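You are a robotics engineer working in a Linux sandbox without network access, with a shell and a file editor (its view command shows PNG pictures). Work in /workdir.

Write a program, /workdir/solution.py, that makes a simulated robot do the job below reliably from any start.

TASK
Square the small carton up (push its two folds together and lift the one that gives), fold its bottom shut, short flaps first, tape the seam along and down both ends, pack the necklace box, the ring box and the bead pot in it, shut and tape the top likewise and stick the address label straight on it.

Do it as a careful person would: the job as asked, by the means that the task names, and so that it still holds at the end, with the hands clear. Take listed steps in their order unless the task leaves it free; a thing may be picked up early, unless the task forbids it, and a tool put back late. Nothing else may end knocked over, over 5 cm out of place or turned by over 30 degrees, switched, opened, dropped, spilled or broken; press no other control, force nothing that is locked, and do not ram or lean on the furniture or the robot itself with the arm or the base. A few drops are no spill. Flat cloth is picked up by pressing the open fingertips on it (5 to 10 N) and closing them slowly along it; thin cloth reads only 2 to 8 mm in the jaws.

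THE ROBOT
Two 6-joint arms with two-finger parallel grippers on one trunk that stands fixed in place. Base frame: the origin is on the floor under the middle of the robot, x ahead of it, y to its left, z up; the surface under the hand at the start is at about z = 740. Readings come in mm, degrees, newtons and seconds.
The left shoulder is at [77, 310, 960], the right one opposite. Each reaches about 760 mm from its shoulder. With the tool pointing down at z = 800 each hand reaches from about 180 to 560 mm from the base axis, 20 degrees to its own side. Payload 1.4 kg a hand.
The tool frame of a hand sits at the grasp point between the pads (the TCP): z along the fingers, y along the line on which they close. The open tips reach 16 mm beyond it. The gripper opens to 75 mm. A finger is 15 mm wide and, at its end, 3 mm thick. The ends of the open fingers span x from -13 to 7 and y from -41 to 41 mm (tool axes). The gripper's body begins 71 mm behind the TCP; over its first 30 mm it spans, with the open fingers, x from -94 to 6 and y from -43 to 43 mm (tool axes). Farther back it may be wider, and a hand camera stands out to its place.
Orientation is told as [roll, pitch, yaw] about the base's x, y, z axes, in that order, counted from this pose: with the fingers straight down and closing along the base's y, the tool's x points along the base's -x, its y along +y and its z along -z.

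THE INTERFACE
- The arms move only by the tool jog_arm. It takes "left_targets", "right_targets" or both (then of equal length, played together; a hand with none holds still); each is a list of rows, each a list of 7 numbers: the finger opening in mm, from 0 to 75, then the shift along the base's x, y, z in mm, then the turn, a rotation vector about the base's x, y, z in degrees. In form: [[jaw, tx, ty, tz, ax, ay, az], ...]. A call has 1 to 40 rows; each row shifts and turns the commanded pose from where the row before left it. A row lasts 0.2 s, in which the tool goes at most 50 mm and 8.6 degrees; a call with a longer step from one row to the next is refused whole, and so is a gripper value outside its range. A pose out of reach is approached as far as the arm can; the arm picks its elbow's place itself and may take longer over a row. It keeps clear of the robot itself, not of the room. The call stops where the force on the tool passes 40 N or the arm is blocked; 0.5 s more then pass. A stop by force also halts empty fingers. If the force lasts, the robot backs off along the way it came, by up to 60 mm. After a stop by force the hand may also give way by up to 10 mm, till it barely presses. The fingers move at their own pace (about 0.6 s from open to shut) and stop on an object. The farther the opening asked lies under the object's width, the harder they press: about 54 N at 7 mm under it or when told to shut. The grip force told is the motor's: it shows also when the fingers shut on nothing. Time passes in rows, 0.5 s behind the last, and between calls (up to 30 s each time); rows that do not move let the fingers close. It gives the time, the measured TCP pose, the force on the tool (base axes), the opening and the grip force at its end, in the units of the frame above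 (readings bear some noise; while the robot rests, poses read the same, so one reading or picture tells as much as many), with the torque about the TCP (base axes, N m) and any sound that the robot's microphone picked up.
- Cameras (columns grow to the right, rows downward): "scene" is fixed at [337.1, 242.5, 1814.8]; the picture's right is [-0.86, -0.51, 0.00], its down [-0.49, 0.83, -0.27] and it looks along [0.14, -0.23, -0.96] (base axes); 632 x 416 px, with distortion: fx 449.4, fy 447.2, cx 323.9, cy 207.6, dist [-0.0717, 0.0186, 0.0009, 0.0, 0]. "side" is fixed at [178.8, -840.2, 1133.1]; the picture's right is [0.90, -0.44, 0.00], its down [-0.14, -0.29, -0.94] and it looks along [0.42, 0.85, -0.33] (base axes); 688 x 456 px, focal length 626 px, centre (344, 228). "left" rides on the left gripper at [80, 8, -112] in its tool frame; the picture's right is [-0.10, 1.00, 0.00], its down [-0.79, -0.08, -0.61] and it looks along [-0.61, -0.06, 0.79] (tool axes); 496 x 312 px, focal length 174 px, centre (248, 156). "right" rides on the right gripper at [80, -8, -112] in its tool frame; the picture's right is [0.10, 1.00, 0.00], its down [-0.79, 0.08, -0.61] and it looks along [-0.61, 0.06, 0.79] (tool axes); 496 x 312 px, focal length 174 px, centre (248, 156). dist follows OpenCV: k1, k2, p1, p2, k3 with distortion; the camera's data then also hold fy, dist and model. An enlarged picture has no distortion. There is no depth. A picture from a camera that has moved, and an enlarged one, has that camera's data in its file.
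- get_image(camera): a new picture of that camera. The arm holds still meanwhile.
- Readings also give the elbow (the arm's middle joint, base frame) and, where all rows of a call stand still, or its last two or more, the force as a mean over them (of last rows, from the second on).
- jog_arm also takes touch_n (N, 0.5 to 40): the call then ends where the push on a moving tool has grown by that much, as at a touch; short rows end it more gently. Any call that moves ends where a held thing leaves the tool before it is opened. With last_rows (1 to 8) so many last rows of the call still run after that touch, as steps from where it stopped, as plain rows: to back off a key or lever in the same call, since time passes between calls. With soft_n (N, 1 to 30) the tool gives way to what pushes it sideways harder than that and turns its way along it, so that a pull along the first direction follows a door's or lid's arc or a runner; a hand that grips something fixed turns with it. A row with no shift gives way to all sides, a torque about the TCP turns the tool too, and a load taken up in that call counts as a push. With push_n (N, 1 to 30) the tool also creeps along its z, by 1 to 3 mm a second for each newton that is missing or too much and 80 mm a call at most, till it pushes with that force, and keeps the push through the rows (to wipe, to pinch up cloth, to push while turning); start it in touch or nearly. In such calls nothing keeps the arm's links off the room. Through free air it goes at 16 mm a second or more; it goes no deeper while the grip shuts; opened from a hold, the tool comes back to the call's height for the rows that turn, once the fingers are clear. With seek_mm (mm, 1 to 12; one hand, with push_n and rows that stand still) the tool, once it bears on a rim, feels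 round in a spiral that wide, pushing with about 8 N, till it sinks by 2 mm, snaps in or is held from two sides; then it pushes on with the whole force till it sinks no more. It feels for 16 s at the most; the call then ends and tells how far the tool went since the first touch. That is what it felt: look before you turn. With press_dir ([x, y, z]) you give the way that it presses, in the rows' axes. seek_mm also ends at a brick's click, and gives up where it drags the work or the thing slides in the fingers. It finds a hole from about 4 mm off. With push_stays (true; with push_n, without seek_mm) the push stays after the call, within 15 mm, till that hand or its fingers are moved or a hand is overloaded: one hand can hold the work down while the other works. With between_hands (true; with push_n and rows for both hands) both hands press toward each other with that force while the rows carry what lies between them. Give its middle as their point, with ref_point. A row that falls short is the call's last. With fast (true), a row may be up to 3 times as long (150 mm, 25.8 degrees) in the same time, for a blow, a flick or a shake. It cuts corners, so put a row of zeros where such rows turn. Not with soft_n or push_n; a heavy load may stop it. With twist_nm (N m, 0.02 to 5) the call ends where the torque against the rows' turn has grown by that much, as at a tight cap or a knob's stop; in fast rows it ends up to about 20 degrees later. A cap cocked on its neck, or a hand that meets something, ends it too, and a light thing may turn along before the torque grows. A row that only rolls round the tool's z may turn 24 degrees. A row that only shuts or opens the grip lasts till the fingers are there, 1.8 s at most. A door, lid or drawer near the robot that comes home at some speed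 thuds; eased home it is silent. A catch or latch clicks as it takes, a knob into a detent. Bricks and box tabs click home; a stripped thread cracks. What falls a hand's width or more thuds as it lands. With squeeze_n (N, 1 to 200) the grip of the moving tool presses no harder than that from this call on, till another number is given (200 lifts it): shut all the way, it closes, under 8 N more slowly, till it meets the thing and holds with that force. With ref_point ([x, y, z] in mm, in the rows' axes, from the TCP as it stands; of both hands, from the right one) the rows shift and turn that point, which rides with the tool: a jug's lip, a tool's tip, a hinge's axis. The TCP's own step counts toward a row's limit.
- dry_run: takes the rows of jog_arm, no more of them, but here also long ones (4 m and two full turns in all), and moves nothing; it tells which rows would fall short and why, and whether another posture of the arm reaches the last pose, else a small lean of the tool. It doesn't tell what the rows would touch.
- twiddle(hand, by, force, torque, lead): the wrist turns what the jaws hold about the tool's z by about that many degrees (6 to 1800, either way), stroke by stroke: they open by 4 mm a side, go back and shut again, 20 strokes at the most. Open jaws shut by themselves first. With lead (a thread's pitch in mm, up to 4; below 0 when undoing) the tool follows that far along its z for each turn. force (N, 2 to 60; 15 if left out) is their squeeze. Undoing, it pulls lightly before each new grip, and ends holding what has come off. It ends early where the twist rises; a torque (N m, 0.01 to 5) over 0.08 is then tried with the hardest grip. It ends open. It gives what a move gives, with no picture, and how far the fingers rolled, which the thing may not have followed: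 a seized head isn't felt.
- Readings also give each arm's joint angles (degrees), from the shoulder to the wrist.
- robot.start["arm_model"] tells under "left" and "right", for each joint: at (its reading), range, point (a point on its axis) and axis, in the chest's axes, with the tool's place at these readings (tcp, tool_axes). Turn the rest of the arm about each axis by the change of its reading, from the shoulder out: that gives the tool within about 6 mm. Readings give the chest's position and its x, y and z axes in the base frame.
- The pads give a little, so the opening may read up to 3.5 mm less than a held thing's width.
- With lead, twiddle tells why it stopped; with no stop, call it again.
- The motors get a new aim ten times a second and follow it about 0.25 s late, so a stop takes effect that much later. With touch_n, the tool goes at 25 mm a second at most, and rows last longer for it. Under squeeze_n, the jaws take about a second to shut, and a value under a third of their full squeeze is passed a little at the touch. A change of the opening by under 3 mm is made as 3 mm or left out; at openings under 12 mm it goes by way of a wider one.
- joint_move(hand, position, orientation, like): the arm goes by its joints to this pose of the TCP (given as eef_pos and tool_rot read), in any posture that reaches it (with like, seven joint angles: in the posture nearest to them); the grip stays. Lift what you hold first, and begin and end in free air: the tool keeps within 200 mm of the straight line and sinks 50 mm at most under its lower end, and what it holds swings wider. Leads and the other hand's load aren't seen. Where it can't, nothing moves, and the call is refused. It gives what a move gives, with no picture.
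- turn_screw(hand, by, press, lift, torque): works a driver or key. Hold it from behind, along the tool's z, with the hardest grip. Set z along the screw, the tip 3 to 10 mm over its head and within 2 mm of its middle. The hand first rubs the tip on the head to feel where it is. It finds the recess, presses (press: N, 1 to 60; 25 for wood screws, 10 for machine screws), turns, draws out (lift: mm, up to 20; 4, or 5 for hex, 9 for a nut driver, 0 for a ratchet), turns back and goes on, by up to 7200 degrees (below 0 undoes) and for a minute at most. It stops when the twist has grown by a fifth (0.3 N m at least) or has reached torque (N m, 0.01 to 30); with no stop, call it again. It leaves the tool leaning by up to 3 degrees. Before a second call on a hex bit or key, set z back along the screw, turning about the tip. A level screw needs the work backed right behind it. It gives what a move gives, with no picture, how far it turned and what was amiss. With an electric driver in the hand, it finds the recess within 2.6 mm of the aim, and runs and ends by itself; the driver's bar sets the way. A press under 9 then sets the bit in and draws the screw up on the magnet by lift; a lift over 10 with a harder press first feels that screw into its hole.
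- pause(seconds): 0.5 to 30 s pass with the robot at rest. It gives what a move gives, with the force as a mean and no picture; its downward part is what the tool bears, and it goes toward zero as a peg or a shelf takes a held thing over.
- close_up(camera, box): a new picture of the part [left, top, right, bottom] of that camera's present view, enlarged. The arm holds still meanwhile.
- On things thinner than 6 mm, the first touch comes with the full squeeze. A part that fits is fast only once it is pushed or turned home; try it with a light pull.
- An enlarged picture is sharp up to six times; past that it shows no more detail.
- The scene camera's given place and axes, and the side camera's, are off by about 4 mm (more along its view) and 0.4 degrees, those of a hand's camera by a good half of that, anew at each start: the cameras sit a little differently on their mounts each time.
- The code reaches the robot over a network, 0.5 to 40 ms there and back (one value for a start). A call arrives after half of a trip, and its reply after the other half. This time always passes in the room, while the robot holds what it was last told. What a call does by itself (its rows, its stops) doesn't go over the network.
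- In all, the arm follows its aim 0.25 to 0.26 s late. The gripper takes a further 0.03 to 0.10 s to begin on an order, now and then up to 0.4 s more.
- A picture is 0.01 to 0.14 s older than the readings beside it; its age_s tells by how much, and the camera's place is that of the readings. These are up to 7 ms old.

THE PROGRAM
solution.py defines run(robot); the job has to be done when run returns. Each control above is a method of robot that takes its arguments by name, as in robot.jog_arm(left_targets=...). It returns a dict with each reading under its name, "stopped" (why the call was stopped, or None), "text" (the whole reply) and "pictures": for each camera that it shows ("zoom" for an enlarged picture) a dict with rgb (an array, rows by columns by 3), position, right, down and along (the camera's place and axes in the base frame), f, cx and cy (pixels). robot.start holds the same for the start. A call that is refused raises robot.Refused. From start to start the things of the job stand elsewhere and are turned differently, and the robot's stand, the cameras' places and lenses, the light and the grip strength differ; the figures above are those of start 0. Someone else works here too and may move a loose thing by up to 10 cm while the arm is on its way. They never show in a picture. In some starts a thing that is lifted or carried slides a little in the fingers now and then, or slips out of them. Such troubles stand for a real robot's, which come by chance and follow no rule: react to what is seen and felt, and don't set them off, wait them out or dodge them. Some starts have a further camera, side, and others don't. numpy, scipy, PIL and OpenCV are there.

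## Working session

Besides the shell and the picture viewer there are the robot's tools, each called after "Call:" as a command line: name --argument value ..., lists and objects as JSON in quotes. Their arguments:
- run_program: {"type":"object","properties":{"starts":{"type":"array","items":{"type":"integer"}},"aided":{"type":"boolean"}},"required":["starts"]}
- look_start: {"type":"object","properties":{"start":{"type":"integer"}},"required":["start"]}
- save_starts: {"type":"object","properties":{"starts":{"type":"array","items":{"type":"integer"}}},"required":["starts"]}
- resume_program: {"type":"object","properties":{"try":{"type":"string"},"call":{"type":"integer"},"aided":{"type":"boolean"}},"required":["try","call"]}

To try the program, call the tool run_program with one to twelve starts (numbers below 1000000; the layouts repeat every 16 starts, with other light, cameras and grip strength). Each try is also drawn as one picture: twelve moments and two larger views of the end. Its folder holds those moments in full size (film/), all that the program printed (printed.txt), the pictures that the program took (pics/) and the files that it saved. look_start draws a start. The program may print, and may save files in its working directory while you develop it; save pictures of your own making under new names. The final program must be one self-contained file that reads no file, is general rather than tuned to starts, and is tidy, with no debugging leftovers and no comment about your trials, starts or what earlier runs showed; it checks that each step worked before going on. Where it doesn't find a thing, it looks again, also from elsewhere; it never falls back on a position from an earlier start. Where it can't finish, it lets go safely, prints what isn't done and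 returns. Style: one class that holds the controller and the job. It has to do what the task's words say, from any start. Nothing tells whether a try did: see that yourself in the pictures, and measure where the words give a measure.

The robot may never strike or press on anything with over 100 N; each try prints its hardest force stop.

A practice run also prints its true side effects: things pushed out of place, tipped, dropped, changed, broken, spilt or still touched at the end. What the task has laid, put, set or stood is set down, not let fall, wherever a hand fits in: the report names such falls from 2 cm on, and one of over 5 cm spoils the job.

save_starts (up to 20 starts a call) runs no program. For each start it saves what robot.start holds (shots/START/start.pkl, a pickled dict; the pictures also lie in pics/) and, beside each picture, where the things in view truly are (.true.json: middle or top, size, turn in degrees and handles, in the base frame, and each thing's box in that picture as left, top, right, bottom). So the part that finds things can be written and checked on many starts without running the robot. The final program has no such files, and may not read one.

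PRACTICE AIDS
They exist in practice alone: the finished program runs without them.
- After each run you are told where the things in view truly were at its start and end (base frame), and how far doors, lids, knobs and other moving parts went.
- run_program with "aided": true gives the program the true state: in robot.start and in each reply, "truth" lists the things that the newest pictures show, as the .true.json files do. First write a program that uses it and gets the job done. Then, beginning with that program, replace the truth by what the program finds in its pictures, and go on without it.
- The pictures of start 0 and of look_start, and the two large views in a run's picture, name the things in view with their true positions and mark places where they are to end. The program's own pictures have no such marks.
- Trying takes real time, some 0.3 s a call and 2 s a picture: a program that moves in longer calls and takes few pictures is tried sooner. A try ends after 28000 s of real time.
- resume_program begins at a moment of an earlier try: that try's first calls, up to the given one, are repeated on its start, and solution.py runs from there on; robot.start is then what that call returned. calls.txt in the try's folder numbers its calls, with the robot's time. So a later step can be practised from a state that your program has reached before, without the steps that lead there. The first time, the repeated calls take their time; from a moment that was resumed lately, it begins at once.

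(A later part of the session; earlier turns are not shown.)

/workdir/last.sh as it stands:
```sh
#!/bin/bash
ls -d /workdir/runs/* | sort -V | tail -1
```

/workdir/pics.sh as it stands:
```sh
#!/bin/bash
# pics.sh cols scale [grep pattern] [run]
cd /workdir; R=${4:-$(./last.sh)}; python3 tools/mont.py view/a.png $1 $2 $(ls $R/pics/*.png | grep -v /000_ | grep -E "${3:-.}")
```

```bash
cd /workdir; ls; ls src dev tools; wc -l src/*; cat mk.sh res.sh
```

```text
__pycache__
ck
dev
last.sh
log.txt
mk.sh
old
pics
pics.sh
res.sh
runs
shots
solution.py
src
start0
tools
view
dev:
base.py
e1.py
e10.py
e11.py
e12.py
e13.py
e14.py
e15.py
e16.py
e17.py
e18.py
e19.py
e2.py
e20.py
e21.py
e22.py
e23.py
e24.py
e25.py
e26.py
e27.py
e28.py
e29.py
e3.py
e30.py
e31.py
e32.py
e33.py
e34.py
e35.py
e36.py
e37.py
e38.py
e39.py
e4.py
e40.py
e5.py
e6.py
e7.py
e8.py
e9.py
gun.py
p1.py
p2.py
t0.py
t1.py
t2.py
t3.py

src:
00_head.py
05_sight.py
06_things.py
10_motion.py
20_look.py
30_goods.py
40_square.py
50_carton.py
60_tape.py
90_dev.py

tools:
calfit.py
calstudy.py
cam.py
data.py
env.py
fake.py
flipik.py
guard.py
handview.py
ik2.py
ik3.py
ik4.py
ik5.py
ik6.py
ikstudy.py
mont.py
summ.py
tapeik.py
tapeik2.py
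tapeik3.py
tapeik4.py
tapeik5.py
topview.py
  196 src/00_head.py
   98 src/05_sight.py
   78 src/06_things.py
  210 src/10_motion.py
  220 src/20_look.py
   99 src/30_goods.py
  120 src/40_square.py
  138 src/50_carton.py
  126 src/60_tape.py
  105 src/90_dev.py
 1390 total
#!/bin/bash
cd /workdir; cat src/[0-8]*.py src/90_dev.py "$@" > solution.py; python3 -m py_compile solution.py
#!/bin/bash
cd /workdir; rm -f view/a.png; cut -c1-260 $(./last.sh)/log.txt | awk '/IK#/{if(!(($1) in s)){s[$1]=1;print};next}{print}'; [ -n "$1" ] && ./pics.sh "$@" 2>/dev/null; true
```

```bash
cd /workdir; cat src/00_head.py src/10_motion.py
```

```text
"""Squares a carton up, shuts and tapes its bottom, packs it, shuts and tapes its top and labels it.

Units are mm, degrees and newtons, in the robot's base frame as the scene camera sees it.
"""
import re
from collections import namedtuple
from functools import partial
from itertools import product

import cv2
import numpy as np
from scipy.optimize import least_squares
from scipy.spatial.transform import Rotation

X, Y, Z = np.eye(3)
NONE = np.zeros(3)
TABLE = 740.0
DOWN = np.diag([-1.0, 1.0, -1.0])           # tool axes with the fingers straight down
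TIP = np.array([0.0, 0.0, 16.0])            # the fingertips in the tool's frame
TIPS = np.array(list(product((-8, 7), (-3, 3), (16,))), float)     # their corners, when they are shut
LENS = np.array([80.0, 0.0, -112.0])        # a hand's camera in the tool's frame
SIDE = {"left": 1, "right": -1}
OTHER = {"left": "right", "right": "left"}

# The arms: link lengths, joint ranges and joint stiffness (N m / rad).
UPPER, FORE, LINK = 264.0, np.hypot(245, 60), 74.0
BEND = np.degrees(np.arctan2(60, 245))
HAND = np.array([44.0, 0.0, 166.3])
RANGE = np.array([[-148, 173], [-88, 118], [2, 175], [-88, 88], [2, 178], [-118, 118]], float)
STIFF = np.array([80.0, 80.0, 80.0, 10.0, 10.0, 10.0])
# How far an arm may differ from its readings: six joint zeros, its base's place and its camera's place.
SKEW_SPREAD = np.array([0.7, 0.4, 0.5, 2.5, 1.5, 3.0, 15, 12, 4, 2.5, 2.5, 2.5])

# Where a hand is wanted: TCP, tool axes, opening, and the force and the torque about the TCP that it exerts.
Way = namedtuple("Way", "p R jaw force torque")
# A block: its middle, its axes and half of its size.
Block = namedtuple("Block", "p R half")
# A picture: the camera, three colour maps (logarithms, 0 on the table top) and where the robot hides nothing.
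View = namedtuple("View", "p R f centre red yellow light free")

TRUNK = Block(np.zeros(3), np.eye(3), np.array([182.0, 600, 892]))          # what the robot keeps its hands out of
BULK = np.array([(0, 0, 16), *product((6, -94), (-43, 43), (-71, -101)), *product((-14, -74), (-30, 30), (-195,)),
                 *product((80,), (-15, 15), (-112,))], float)               # the hand's outermost points


class Trouble(Exception):
    """A step has failed."""


# -------------------------------------------------------------------- geometry

def vec(*values):
    return np.array(values, float)


def norm(v):
    return np.linalg.norm(v, axis=-1)


def unit(v):
    return v / norm(v)


def sin(degrees):
    return np.sin(np.radians(degrees))


def cos(degrees):
    return np.cos(np.radians(degrees))


def heading(v):
    return np.degrees(np.arctan2(v[1], v[0]))


def level(degrees):
    """The level direction with this heading."""
    return vec(cos(degrees), sin(degrees), 0)


def nearest(angle, to, period=360):
    return to + (angle - to + period / 2) % period - period / 2


def turn(axis, degrees=1.0):
    """The matrix of a turn about an axis, or of a rotation vector in degrees."""
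    return cv2.Rodrigues(np.radians(np.asarray(axis, float) * degrees))[0]


def turn_vector(R):
    return np.degrees(Rotation.from_matrix(R).as_rotvec())


def axes(z, x):
    """Tool axes with the fingers along z and the camera's side towards x."""
    z = unit(z)
    x = unit(x - z * (x @ z))
    return np.column_stack([x, np.cross(z, x), z])


def grid(xs, ys, zs):
    return np.array(list(product(xs, ys, zs)), float)


def corners(block, grow=0.0):
    return block.p + (grid(*[(-1, 1)] * 3) * (block.half + grow)) @ block.R.T


def around(points, yaw):
    """The upright block, turned by yaw, that holds some points."""
    R = turn(Z, yaw)
    low, high = (points @ R).min(axis=0), (points @ R).max(axis=0)
    return Block(R @ (low + high) / 2, R, (high - low) / 2)


def outside(points, block):
    """How far the nearest of some points lies outside a block (below 0: inside)."""
    beyond = np.abs((points - block.p) @ block.R) - block.half
    return (norm(np.maximum(beyond, 0)) + np.minimum(beyond.max(axis=1), 0)).min()


# -------------------------------------------------------------------- the arms

def joints_for(hand, p, R):
    """The joint angles for a tool pose."""
    side = SIDE[hand]
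    wrist = p - R @ HAND - vec(60, 300 * side, 960)
    swing = heading(wrist)
    local = turn(Z, -swing) @ R
    pitch = np.degrees(np.arctan2(-local[2, 2], local[0, 2]))
    yaw = np.degrees(np.arcsin(np.clip(local[1, 2], -1, 1)))
    rest = (turn(Y, pitch) @ turn(Z, yaw)).T @ local
    roll = np.degrees(np.arctan2(rest[2, 1], rest[1, 1]))
    out, up = np.hypot(*wrist[:2]) - 20 - LINK * cos(pitch), wrist[2] + LINK * sin(pitch)
    elbow = np.degrees(np.arccos(np.clip((out ** 2 + up ** 2 - UPPER ** 2 - FORE ** 2) / (2 * UPPER * FORE), -1, 1)))
    shoulder = np.degrees(np.arctan2(out, up) - np.arctan2(FORE * sin(elbow), UPPER + FORE * cos(elbow)))
    return vec(-side * swing, shoulder, elbow + BEND, pitch - (shoulder + elbow + BEND - 90), 90 + side * yaw, -side * roll)


def chain(hand, q):
    """Points on the six joints' axes, those axes, the TCP and the tool axes at some joint angles."""
    side = SIDE[hand]
    base, R1 = vec(60, 300 * side, 960), turn(Z, -side * q[0])
    shoulder = base + R1 @ vec(20, 0, 0)
    elbow = shoulder + R1 @ turn(Y, q[1]) @ vec(0, 0, UPPER)
    R3 = R1 @ turn(Y, q[1] + q[2] - 90)
    fourth = elbow + R3 @ vec(245, 0, 60)
    R4 = R3 @ turn(Y, q[3])
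    wrist = fourth + R4 @ vec(LINK, 0, 0)
    R = R4 @ turn(Z, side * (q[4] - 90)) @ turn(X, -side * q[5]) @ turn(Y, 90)
    points = np.array([base, shoulder, elbow, fourth, wrist, wrist])
    hinges = np.array([-side * Z, R1[:, 1], R1[:, 1], R1[:, 1], side * R4[:, 2], -side * R[:, 2]])
    return points, hinges, wrist + R @ HAND, R


def leeway(hand, q):
    """About how many degrees a posture keeps from the joints' ends, a stretched elbow and the robot's trunk."""
    points, _, p, R = chain(hand, q)
    trunk = min(outside(p + BULK @ R.T, TRUNK), outside(points[3:5], TRUNK) - 22)
    return min((q - RANGE[:, 0]).min(), (RANGE[:, 1] - q).min(), (q[2] - BEND - 12) / 2, trunk / 2.5)


def spine(hand, q):
    """Points along the middle of an arm, from the shoulder into the hand."""
    points, _, p, R = chain(hand, q)
    knots = [*points[1:5], p + R @ vec(0, 0, -86)]
    return np.vstack([np.linspace(a, b, count) for a, b, count in zip(knots, knots[1:], (8, 12, 4, 5))])


def hand_parts(jaw):
    """The fingers, the gripper's body, its motor and the camera as convex parts in the tool's frame."""
    sections = ((-8, 16, 3), (-25, -5, 7), (-60, -35, 15), (-100, -52, 24), (-94, -71, 24))
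    fingers = [np.vstack([grid((7, x / 2, x), (s * jaw / 2, s * (jaw / 2 + thick)), (z,)) for x, z, thick in sections])
               for s in (1, -1)]
    return fingers + [grid((6, -44, -94), (-43, 0, 43), (-71, -101)), grid((-14, -74), (-30, 30), (-130, -166, -195)),
                      grid((10, 40, 68, 92), (-20, 20), (-100, -124))]


def touch(point, R, jaw=0.0, push=NONE, at=TIP):
    """The way that brings the tool's point `at` to a point and pushes there."""
    lever = R @ at
    return Way(point - lever, R, jaw, np.asarray(push, float), np.cross(lever, push) / 1000)


def grasp_axes(side, tilt=0.0, lean=0.0):
    """Tool axes for a grip from above with the camera on a side; a tilt takes the hand away from that side."""
    R = axes(-Z, side)
    return turn(R[:, 0], lean) @ turn(R[:, 1], tilt) @ R


def between(a, b, share):
    R = turn(turn_vector(b.R @ a.R.T), share) @ a.R
    return Way(a.p + (b.p - a.p) * share, R, b.jaw, a.force + (b.force - a.force) * share,
               a.torque + (b.torque - a.torque) * share)


class Packer:
    def __init__(self, robot):
        self.robot = robot
        self.read = dict(robot.start)
        self.scene = robot.start["pictures"]["scene"]
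        self.skew = {hand: np.zeros(12) for hand in SIDE}
        self.held = {hand: np.zeros((0, 3)) for hand in SIDE}       # points of what a hand carries, in its frame
        self.poses, self.things = {}, {}                            # what stands on the table, and blocks around it
        self.gun_home = self.grip = None                            # where the tape gun lay, and how it is held
        self.top = None                                             # the table top's outline
        self.tints = {}                                             # the table top's colour in each camera
        self.asked, self.way = {}, {}
        for hand in SIDE:
            self.take_over(hand, min(75.0, self.read[hand + "_width"]))

    # ---------------------------------------------------------------- moving

    def call(self, name, **arguments):
        reply = getattr(self.robot, name)(**arguments)
        self.read.update(reply)
        return reply

    def reading(self, hand):
        turned = Rotation.from_euler("xyz", self.read[hand + "_tool_rot"], degrees=True).as_matrix()
        return np.array(self.read[hand + "_eef_pos"], float), turned @ DOWN

    def place(self, hand, q):
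        """Where the tool truly is when the motors read these angles."""
        p, R = chain(hand, q + self.skew[hand][:6])[2:]
        return p + self.skew[hand][6:9], R

    def joints(self, hand, way):
        """The motors' angles that truly bring the tool to a way."""
        return joints_for(hand, way.p - self.skew[hand][6:9], way.R) - self.skew[hand][:6]

    def pose(self, hand):
        return self.place(hand, joints_for(hand, *self.reading(hand)))

    def tip(self, hand, at=TIP):
        p, R = self.pose(hand)
        return p + R @ at

    def width(self, hand):
        return self.read[hand + "_width"]

    def take_over(self, hand, jaw):
        """Go on from where the hand is, as the robot does after a stop."""
        self.asked[hand] = self.reading(hand)
        self.way[hand] = Way(*self.pose(hand), jaw, NONE, NONE)

    def command(self, hand, way):
        """The pose to ask of the soft arm so that it comes to lie, and to push, as the way says."""
        q = self.joints(hand, way)
        points, hinges, p, _ = chain(hand, q)
        q = q + np.degrees((np.cross(hinges, p - points) @ way.force / 1000 + hinges @ way.torque) / STIFF)
        wanted = chain(hand, q)[2]
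        low, high = np.maximum(RANGE[:, 0] + 1.5, vec(-180, -180, BEND + 6, -180, -180, -180)), RANGE[:, 1] - 1.5
        for _ in range(3):                  # at a joint's end the others make up for the place
            if (q >= low).all() and (q <= high).all():
                break
            q = np.clip(q, low, high)
            points, hinges, p, _ = chain(hand, q)
            slopes = np.radians(np.cross(hinges, p - points)).T * ((q > low) & (q < high))
            q = q + np.linalg.solve(slopes.T @ slopes + np.diag([1.0, 1, 1, 4, 4, 4]), slopes.T @ (wanted - p))
        return chain(hand, np.clip(q, low, high))[2:]

    def move(self, left=None, right=None, speed=200.0, spin=40.0, rest=0, **options):
        """Take the hands through their ways together, on straight lines."""
        plans = {hand: [ways] if isinstance(ways, Way) else list(ways)
                 for hand, ways in (("left", left), ("right", right)) if ways is not None}
        stations = {hand: [(self.way[hand], self.asked[hand])] for hand in plans}
        for k in range(max(map(len, plans.values()))):
            legs = {hand: (stations[hand][-1][0], plans[hand][min(k, len(plans[hand]) - 1)]) for hand in plans}
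            seconds = max(max(norm(b.p - a.p) / speed, norm(turn_vector(b.R @ a.R.T)) / spin,
                              norm(self.command(hand, b)[0] - self.command(hand, a)[0]) / speed)
                          for hand, (a, b) in legs.items())
            count = max(1, int(np.ceil(seconds / 0.2 - 1e-6)))
            for step in range(1, count + 1):
                self.add_station(stations, {hand: between(*legs[hand], step / count) for hand in plans})
        for line in stations.values():
            line += line[-1:] * rest
        for first in range(0, len(next(iter(stations.values()))) - 1, 40):
            self.play({hand: line[first:first + 41] for hand, line in stations.items()}, options)

    def go(self, hand, ways, **options):
        self.move(**{hand: ways}, **options)

    def add_station(self, stations, ways):
        """Append one step for each hand, cut into as many rows as the robot's limits ask for."""
        goals = {hand: self.command(hand, way) for hand, way in ways.items()}
        starts = {hand: stations[hand][-1][1] for hand in ways}
        steps = {hand: (goals[hand][0] - starts[hand][0], turn_vector(goals[hand][1] @ starts[hand][1].T)) for hand in ways}
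        count = int(max(max(norm(shift) / 49, norm(twist) / 8.5) for shift, twist in steps.values())) + 1
        for hand, (shift, twist) in steps.items():
            p, R = starts[hand]
            stations[hand] += [(ways[hand], (p + shift * k / count, turn(twist, k / count) @ R)) for k in range(1, count + 1)]

    def play(self, stations, options):
        rows = {hand + "_targets": [[float(way.jaw), *map(float, p - p0), *map(float, turn_vector(R @ R0.T))]
                                    for (_, (p0, R0)), (way, (p, R)) in zip(line, line[1:])]
                for hand, line in stations.items()}
        reply = self.call("jog_arm", **rows, **options)
        short = re.search(r"out of reach[^\n]*?row (\d+)", reply["text"])
        for hand, line in stations.items():
            self.way[hand], self.asked[hand] = line[min(int(short.group(1)), len(line) - 1) if short else -1]
            if reply["stopped"]:
                self.take_over(hand, self.way[hand].jaw)
        if reply["stopped"] or short:
            raise Trouble(f"an arm was stopped ({reply['stopped'] or 'out of reach'})")

    def shifted(self, hand, by=NONE, **changes):
        """The hand's present way, shifted and without its push."""
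        return self.way[hand]._replace(**{"p": self.way[hand].p + by, "force": NONE, "torque": NONE, **changes})

    def settle(self, hand, way, at=TIP, within=1.5):
        """Go to a way through free air, and make up for what the joints' friction leaves over."""
        aim = way
        for _ in range(3):
            self.go(hand, aim, speed=100, rest=1)
            miss = way.p + way.R @ at - self.tip(hand, at)
            if norm(miss) < within or norm(miss) > 15:
                break
            aim = aim._replace(p=aim.p + miss)
        return aim.p - way.p

    # ---------------------------------------------------------------- finding a path

    def hand_points(self, hand, p, R, jaw):
        return p + np.vstack([*hand_parts(jaw), self.held[hand]]) @ R.T

    def room(self, hand, q, jaw):
        """How far a posture keeps from each obstacle, less the distance that is wanted there."""
        other, way = OTHER[hand], self.way[OTHER[hand]]
        points, theirs = self.hand_points(hand, *self.place(hand, q), jaw), self.hand_points(other, *way[:3])
        arm, their_arm = spine(hand, q), spine(other, self.joints(other, way))
        return vec(*[min(outside(points, block) - 22, outside(arm[14:], block) - 55)
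                     for block in sum(self.things.values(), ROOM)],
                   norm(arm[:, None] - their_arm).min() - 165, norm(points[:, None] - theirs).min() - 40,
                   norm(points[:, None] - their_arm).min() - 70, norm(theirs[:, None] - arm).min() - 70,
                   norm(points[:, None] - arm[:14]).min() - 70, 3 * leeway(hand, q) - 9)

    def fits(self, hand, way):
        return self.room(hand, self.joints(hand, way), way.jaw).min() > 0

    def others(self, name):
        return [other for other in self.things if other != name]

    def gap(self, points, names):
        """How far some points keep from the named things."""
        return min([outside(points, block) for name in names for block in self.things.get(name, ())] + [100])

    def ease(self, hand, ways, names=()):
        """The least leeway of the arm, or the least gap between the hand and the named things, in some ways."""
        return min(min(leeway(hand, self.joints(hand, way)), self.gap(self.hand_points(hand, *way[:3]), names)) for way in ways)

    def reaching(self, hand, points, R):
        """Tool axes that are tilted outwards just enough to reach all of some points with the fingertips."""
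        across = np.cross(unit((points[0] - vec(60, 300 * SIDE[hand], 0)) * vec(1, 1, 0)), Z)
        tilted = [turn(across, tilt) @ R for tilt in range(0, 46, 3)]
        return max(tilted, key=lambda R: min(self.ease(hand, [touch(point, R) for point in points]), 7))

    def travel(self, hand, goal, upright=False, speed=240):
        """Go to a way around all obstacles, turning the joints evenly; upright keeps the hand's load level."""
        start = self.way[hand]
        ends = [self.joints(hand, way) for way in (start, goal)]
        jaw = max(start.jaw, goal.jaw) if not len(self.held[hand]) else self.width(hand)
        least = [np.minimum(self.room(hand, q, jaw), 0) - 3 for q in ends]

        def postures(knots, step):
            return [q for a, b in zip(knots, knots[1:]) for q in np.linspace(a, b, int(np.abs(b - a).max() / step) + 2)[1:]]

        def clear(q):
            R = self.place(hand, q)[1]
            if upright and (R @ start.R.T)[2, 2] < cos(35):
                return False
            wanted = np.minimum(*[np.minimum(low + 0.8 * np.abs(q - end).max(), 0) for low, end in zip(least, ends)])
            return (self.room(hand, q, jaw) >= wanted).all()

        def raised(way, height):
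            return self.joints(hand, way._replace(p=way.p + Z * height))

        random = np.random.default_rng(0)
        routes = [[]] + [[raised(start, a), raised(goal, b)] for a, b in product((0, 50, 110, 180), repeat=2)]
        routes += [[(ends[0] + ends[1]) / 2 + random.normal(size=6) * vec(15, 25, 25, 30, 25, 10) * (1 + k / 400)] for k in range(600)]
        routes += [[end + random.normal(size=6) * vec(15, 20, 20, 25, 20, 10) for end in ends] for _ in range(900)]
        routes = [[ends[0], *route, ends[1]] for route in routes]
        for knots in sorted(routes, key=lambda knots: norm(np.diff(knots, axis=0) * vec(2, 2, 2, 1, 1, 0.5)).sum()):
            if all(map(clear, knots[1:-1])) and all(map(clear, postures(knots, 15))) and all(map(clear, postures(knots, 3))):
                path = [self.place(hand, q) for q in postures(knots, 8)]
                ways = [between(start, goal, (k + 1) / len(path))._replace(p=p, R=R) for k, (p, R) in enumerate(path)]
                return self.go(hand, ways[:-1] + [goal], speed=speed, spin=42)
        raise Trouble(f"no free path for the {hand} arm")

    def approach(self, left, right):
        """Bring both hands to their ways, one after the other."""
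        goals = {"left": left, "right": right}
        first = max(SIDE, key=lambda hand: self.room(hand, self.joints(hand, goals[hand]), goals[hand].jaw)[-6:-2].min())
        if self.room(first, self.joints(first, goals[first]), goals[first].jaw)[-6:-2].min() < -20:
            self.park(OTHER[first])
        for hand in (first, OTHER[first]):
            self.travel(hand, goals[hand])

    def park(self, *hands):
        """Take hands out of the work's and the scene camera's way."""
        for hand in hands:
            side = SIDE[hand]
            way = touch(vec(230, 540 * side, 990), turn(Z, 50 * side) @ turn(Y, -20) @ DOWN, 75)
            if norm(way.p - self.way[hand].p) > 10:
                self.travel(hand, way)
```

```bash
cd /workdir; cat src/05_sight.py src/06_things.py
```

```text
# -------------------------------------------------------------------- pictures

def project(view, points):
    local = (points - view.p) @ view.R
    return local[..., :2] / np.maximum(local[..., 2:], 5) * view.f + view.centre


def on_level(view, pixel, z=TABLE):
    """The point at a height that a pixel shows."""
    ray = view.R @ vec(*(pixel - view.centre) / view.f, 1)
    return view.p + ray * (z - view.p[2]) / ray[2]


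def nudged(view, change):
    """The same picture, as taken by a camera that is shifted and turned."""
    return view._replace(p=view.p + change[:3], R=turn(change[3:]) @ view.R)


def sample(view, image, points):
    """The values of an image at a sheet of points in the room."""
    where = (project(view, points) - 0.5).astype(np.float32)
    return cv2.remap(image.astype(np.float32), where[..., 0], where[..., 1], cv2.INTER_LINEAR)


def silhouette(view, parts, window=None, fine=1):
    """The share of each pixel that convex parts cover; the window is (left, top, columns, rows, pixel size)."""
    left, top, columns, rows, size = window or (0, 0, *view.light.shape[::-1], 1)
    canvas = np.zeros((rows * fine, columns * fine), np.uint8)
    for part in parts:
        points = np.clip((project(view, part) - (left, top)) * fine / size - 0.5, -8000, 8000)
        cv2.fillConvexPoly(canvas, cv2.convexHull(np.round(points * 16).astype(np.int32)), 255, cv2.LINE_8, 4)
    return cv2.resize(canvas, (columns, rows), interpolation=cv2.INTER_AREA).astype(np.float32) / 255


def search(sight, shape, guess, yaws, region):
    """The pose, within a region of the table, at which a shape covers a mask best."""
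    view, mask, known = sight
    rows, columns = np.array(mask.shape) // 2
    evidence = cv2.resize((mask * known + 0.3 * ~known).astype(np.float32), (columns, rows), interpolation=cv2.INTER_AREA)
    allowed = silhouette(view, region, (0, 0, columns, rows, 2)) > 0
    anchor = project(view, vec(*guess[:2], TABLE))
    best = (-np.inf, guess)
    for yaw in yaws:
        parts = shape([*guess[:2], yaw, *guess[3:]])
        radius = min(int(np.abs(project(view, np.vstack(parts)) - anchor).max() / 2) + 5, columns)
        cover = silhouette(view, parts, (*(anchor - 2 * radius - 1), 2 * radius + 1, 2 * radius + 1, 2))
        rim = cv2.dilate(cover, np.ones((7, 7))) - cover
        score = cv2.filter2D(evidence, -1, cover / (cover.sum() + 1) - 0.5 * rim / (rim.sum() + 1), borderType=cv2.BORDER_CONSTANT)
        _, top, _, pixel = cv2.minMaxLoc(np.where(allowed, score, -1))
        if top > best[0]:
            best = (top, [*on_level(view, 2 * vec(*pixel) + 1)[:2], yaw, *guess[3:]])
    return vec(*best[1])


def fit(sights, shape, guess, spread, blurs=(7, 4, 2, 1, 1), moved=lambda view, x: view):
    """Fit the silhouette of shape(x) to masks; a sight is a view, a mask and where that mask can be trusted.

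    Gives x, its information matrix, and the share of the silhouette that is wrong or could not be seen."""
    guess, spread = np.array(guess, float), np.maximum(spread, 1e-6)
    crops = []
    for view, mask, known in sights:
        points = project(view, np.vstack(shape(guess)))
        extent = np.ptp(points, axis=0).max()
        low = np.maximum(points.min(axis=0) - 0.25 * extent - 6, 0).astype(int)
        high = np.minimum(points.max(axis=0) + 0.25 * extent + 6, mask.shape[::-1]).astype(int)
        size = max(1, round((high - low).max() / 220))
        columns, rows = (high - low) // size
        if min(columns, rows) > 8:
            cut = np.s_[low[1]:low[1] + rows * size, low[0]:low[0] + columns * size]
            crops.append((view, (*low, columns, rows, size), *(
                cv2.resize(image[cut].astype(np.float32), (columns, rows), interpolation=cv2.INTER_AREA)
                for image in (mask * known, known))))
    if not crops:
        return guess, np.diag(spread ** -2), 1.0

    def misfit(x, blur):
        parts = shape(x)
        return np.concatenate([
            cv2.GaussianBlur(silhouette(moved(view, x), parts, window, 4) * known - mask, (0, 0), blur)
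            [::blur, ::blur].ravel() for view, window, mask, known in crops]) * blur ** 1.5

    x = guess.copy()
    for blur in blurs:
        for _ in range(3):
            miss, steps = misfit(x, blur), spread * 0.02 * (blur + 1)
            slopes = np.column_stack([misfit(x + step, blur) - misfit(x - step, blur) if step.max() > 1e-5 else 0 * miss
                                      for step in np.diag(steps)]) / (2 * steps)
            information = slopes.T @ slopes + np.diag(spread ** -2)
            x -= np.linalg.solve(information, slopes.T @ miss + (x - guess) / spread ** 2)
    wrong = seen = whole = 0.0
    for view, window, mask, known in crops:
        cover = silhouette(moved(view, x), shape(x), window, 4)
        close = cv2.blur(cover, (max(window[2:4]) // 10,) * 2) > 0.01
        wrong += np.abs(cover * known - mask)[close].sum()
        seen, whole = seen + (cover * known).sum(), whole + cover.sum()
    return x, information, wrong / seen if seen > 0.3 * whole > 0 else 1.0


# -------------------------------------------------------------------- the things
# A thing's pose begins with x, y and yaw; its shape is a list of convex parts.

def placed(parts, x, y, yaw):
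    return [part @ turn(Z, yaw).T + vec(x, y, TABLE) for part in parts]


def disc(x, y, radius, heights):
    return np.array([vec(x, y, z) + radius * level(a) for a in range(0, 360, 15) for z in heights])


def rigid(*parts):
    return lambda pose: placed(parts, *pose[:3])


def panel(x0, z0, x1, z1, half):
    return np.vstack([grid((x,), (-half, half), (z - 1.7, z + 1.7)) for x, z in ((x0, z0), (x1, z1))])


def carton(pose):
    """The opened carton: the middle of its walls (x, y, yaw of the seam), its tilt about the seam, how far its walls
    are off square, and how far its flaps are folded in: the upper ones (left, right, near, far), all lower ones."""
    x, y, yaw, tilt, skewed, *upper, lower = pose
    parts = []
    for out, (half, reach, hinge), angle in zip((-X, X, -Y, Y), ((72, 101.7, 47),) * 2 + ((102, 71.7, 50.5),) * 2, upper):
        along = np.cross(Z, out) * half
        for knots in ([(0, -hinge), (0, hinge)], *([(0, end * hinge), (70 * sin(a), end * (hinge + 70 * cos(a)))]
                                                   for end, a in ((1, angle), (-1, lower)))):
            parts.append(np.array([out * (reach - inward) + Z * z for inward, z in knots])[:, None]
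                         + grid((-1, 1), (-1.7, 1.7), (-1.2, 1.2)) @ np.array([along, out, Z]))
    form = turn(X, -tilt) @ np.array([[1, -sin(skewed), 0], [0, cos(skewed), 0], [0, 0, 1]])
    parts = np.reshape(parts, (12, 16, 3)) @ form.T
    return placed(parts - Z * parts[..., 2].min(), x, y, yaw)


def ramp(values, low, high):
    return np.clip((values - low) / (high - low), 0, 1)


def card_colour(view):
    return ramp(view.yellow, 0.11, 0.18) * ramp(view.red, 0.1, 0.16) * ramp(view.red, 1.0, 0.8)


def label_colour(view):
    white = ramp(view.light, 0.1, 0.22).astype(np.float32)
    return cv2.morphologyEx(white, cv2.MORPH_CLOSE, cv2.getStructuringElement(cv2.MORPH_ELLIPSE, (7, 7)))


# For each thing: its shape, how much a pixel looks like it, and after how many degrees it looks the same again.
# The flat carton's pose is the middle of the wall that lies on the table, heading for the fold that has to come up.
Kind = namedtuple("Kind", "shape colour period")
KINDS = {
    "tape gun": Kind(rigid(disc(41.5, 4.3, 52, (5, 53)), grid((-151, -22), (-33, -11), (17, 41))),
                     lambda view: ramp(view.red, 0.3, 0.38), 360),
    "flat carton": Kind(rigid(panel(-97.5, 1.7, 99, 1.7, 121), panel(99, 1.7, 237, 6.5, 116.5), panel(-97, 5.5, 41, 10.5, 116.5),
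                              panel(41, 11, 237.5, 11, 121), panel(-100, 3, 240, 9, 50)), card_colour, 180),
    "carton": Kind(carton, card_colour, 180),
    "feeder": Kind(rigid(grid((-60, 60), (-60, 60), (0, 73))),
                   lambda view: np.maximum(ramp(view.light, -0.45, -0.65), 0.8 * label_colour(view)), 90),
    "label": Kind(rigid(grid((-45, 45), (-30, 30), (75,))), label_colour, 180),
    "necklace box": Kind(rigid(grid((-70, 70), (-22, 22), (0, 26))),
                         lambda view: ramp(view.yellow - view.red, 0.1, 0.18) * ramp(view.yellow, 0.14, 0.22), 180),
    "ring box": Kind(rigid(grid((-25, 25), (-25, 25), (0, 36))),
                     lambda view: np.maximum(ramp(view.yellow, -0.06, -0.14) * ramp(view.light, -0.2, -0.4),
                                             ramp(view.light, -0.7, -0.9)), 90),
    "bead pot": Kind(rigid(disc(0, 0, 24, (50, 55)), disc(0, 0, 22, (2, 36))),
                     lambda view: ramp(view.red - view.yellow, 0.035, 0.065) * ramp(view.light, -0.8, -0.6), 15),
}
GUN_HEAD = grid((70, 156), (-66, 0), (0, 58))       # the gun's dark parts, which its shape leaves out
FIXED = ("feeder", "tape gun")
GOODS = {"necklace box": vec(140, 44, 26), "ring box": vec(50, 50, 36), "bead pot": vec(48, 48, 55)}
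# The table, the part of it where the instructions stand, and the robot's stand.
ROOM = [Block(vec(1000, 0, 0), np.eye(3), vec(780, 2000, TABLE)), Block(vec(1020, -200, TABLE), np.eye(3), vec(300, 450, 280)),
        Block(vec(0, 0, 460), np.eye(3), vec(110, 400, 480))]
# Where the carton stands while its flaps are folded and while it is taped: x, y and the yaw of its seam.
FOLDING, TAPING = vec(465, -175, -54), vec(440, -100, -51)
```

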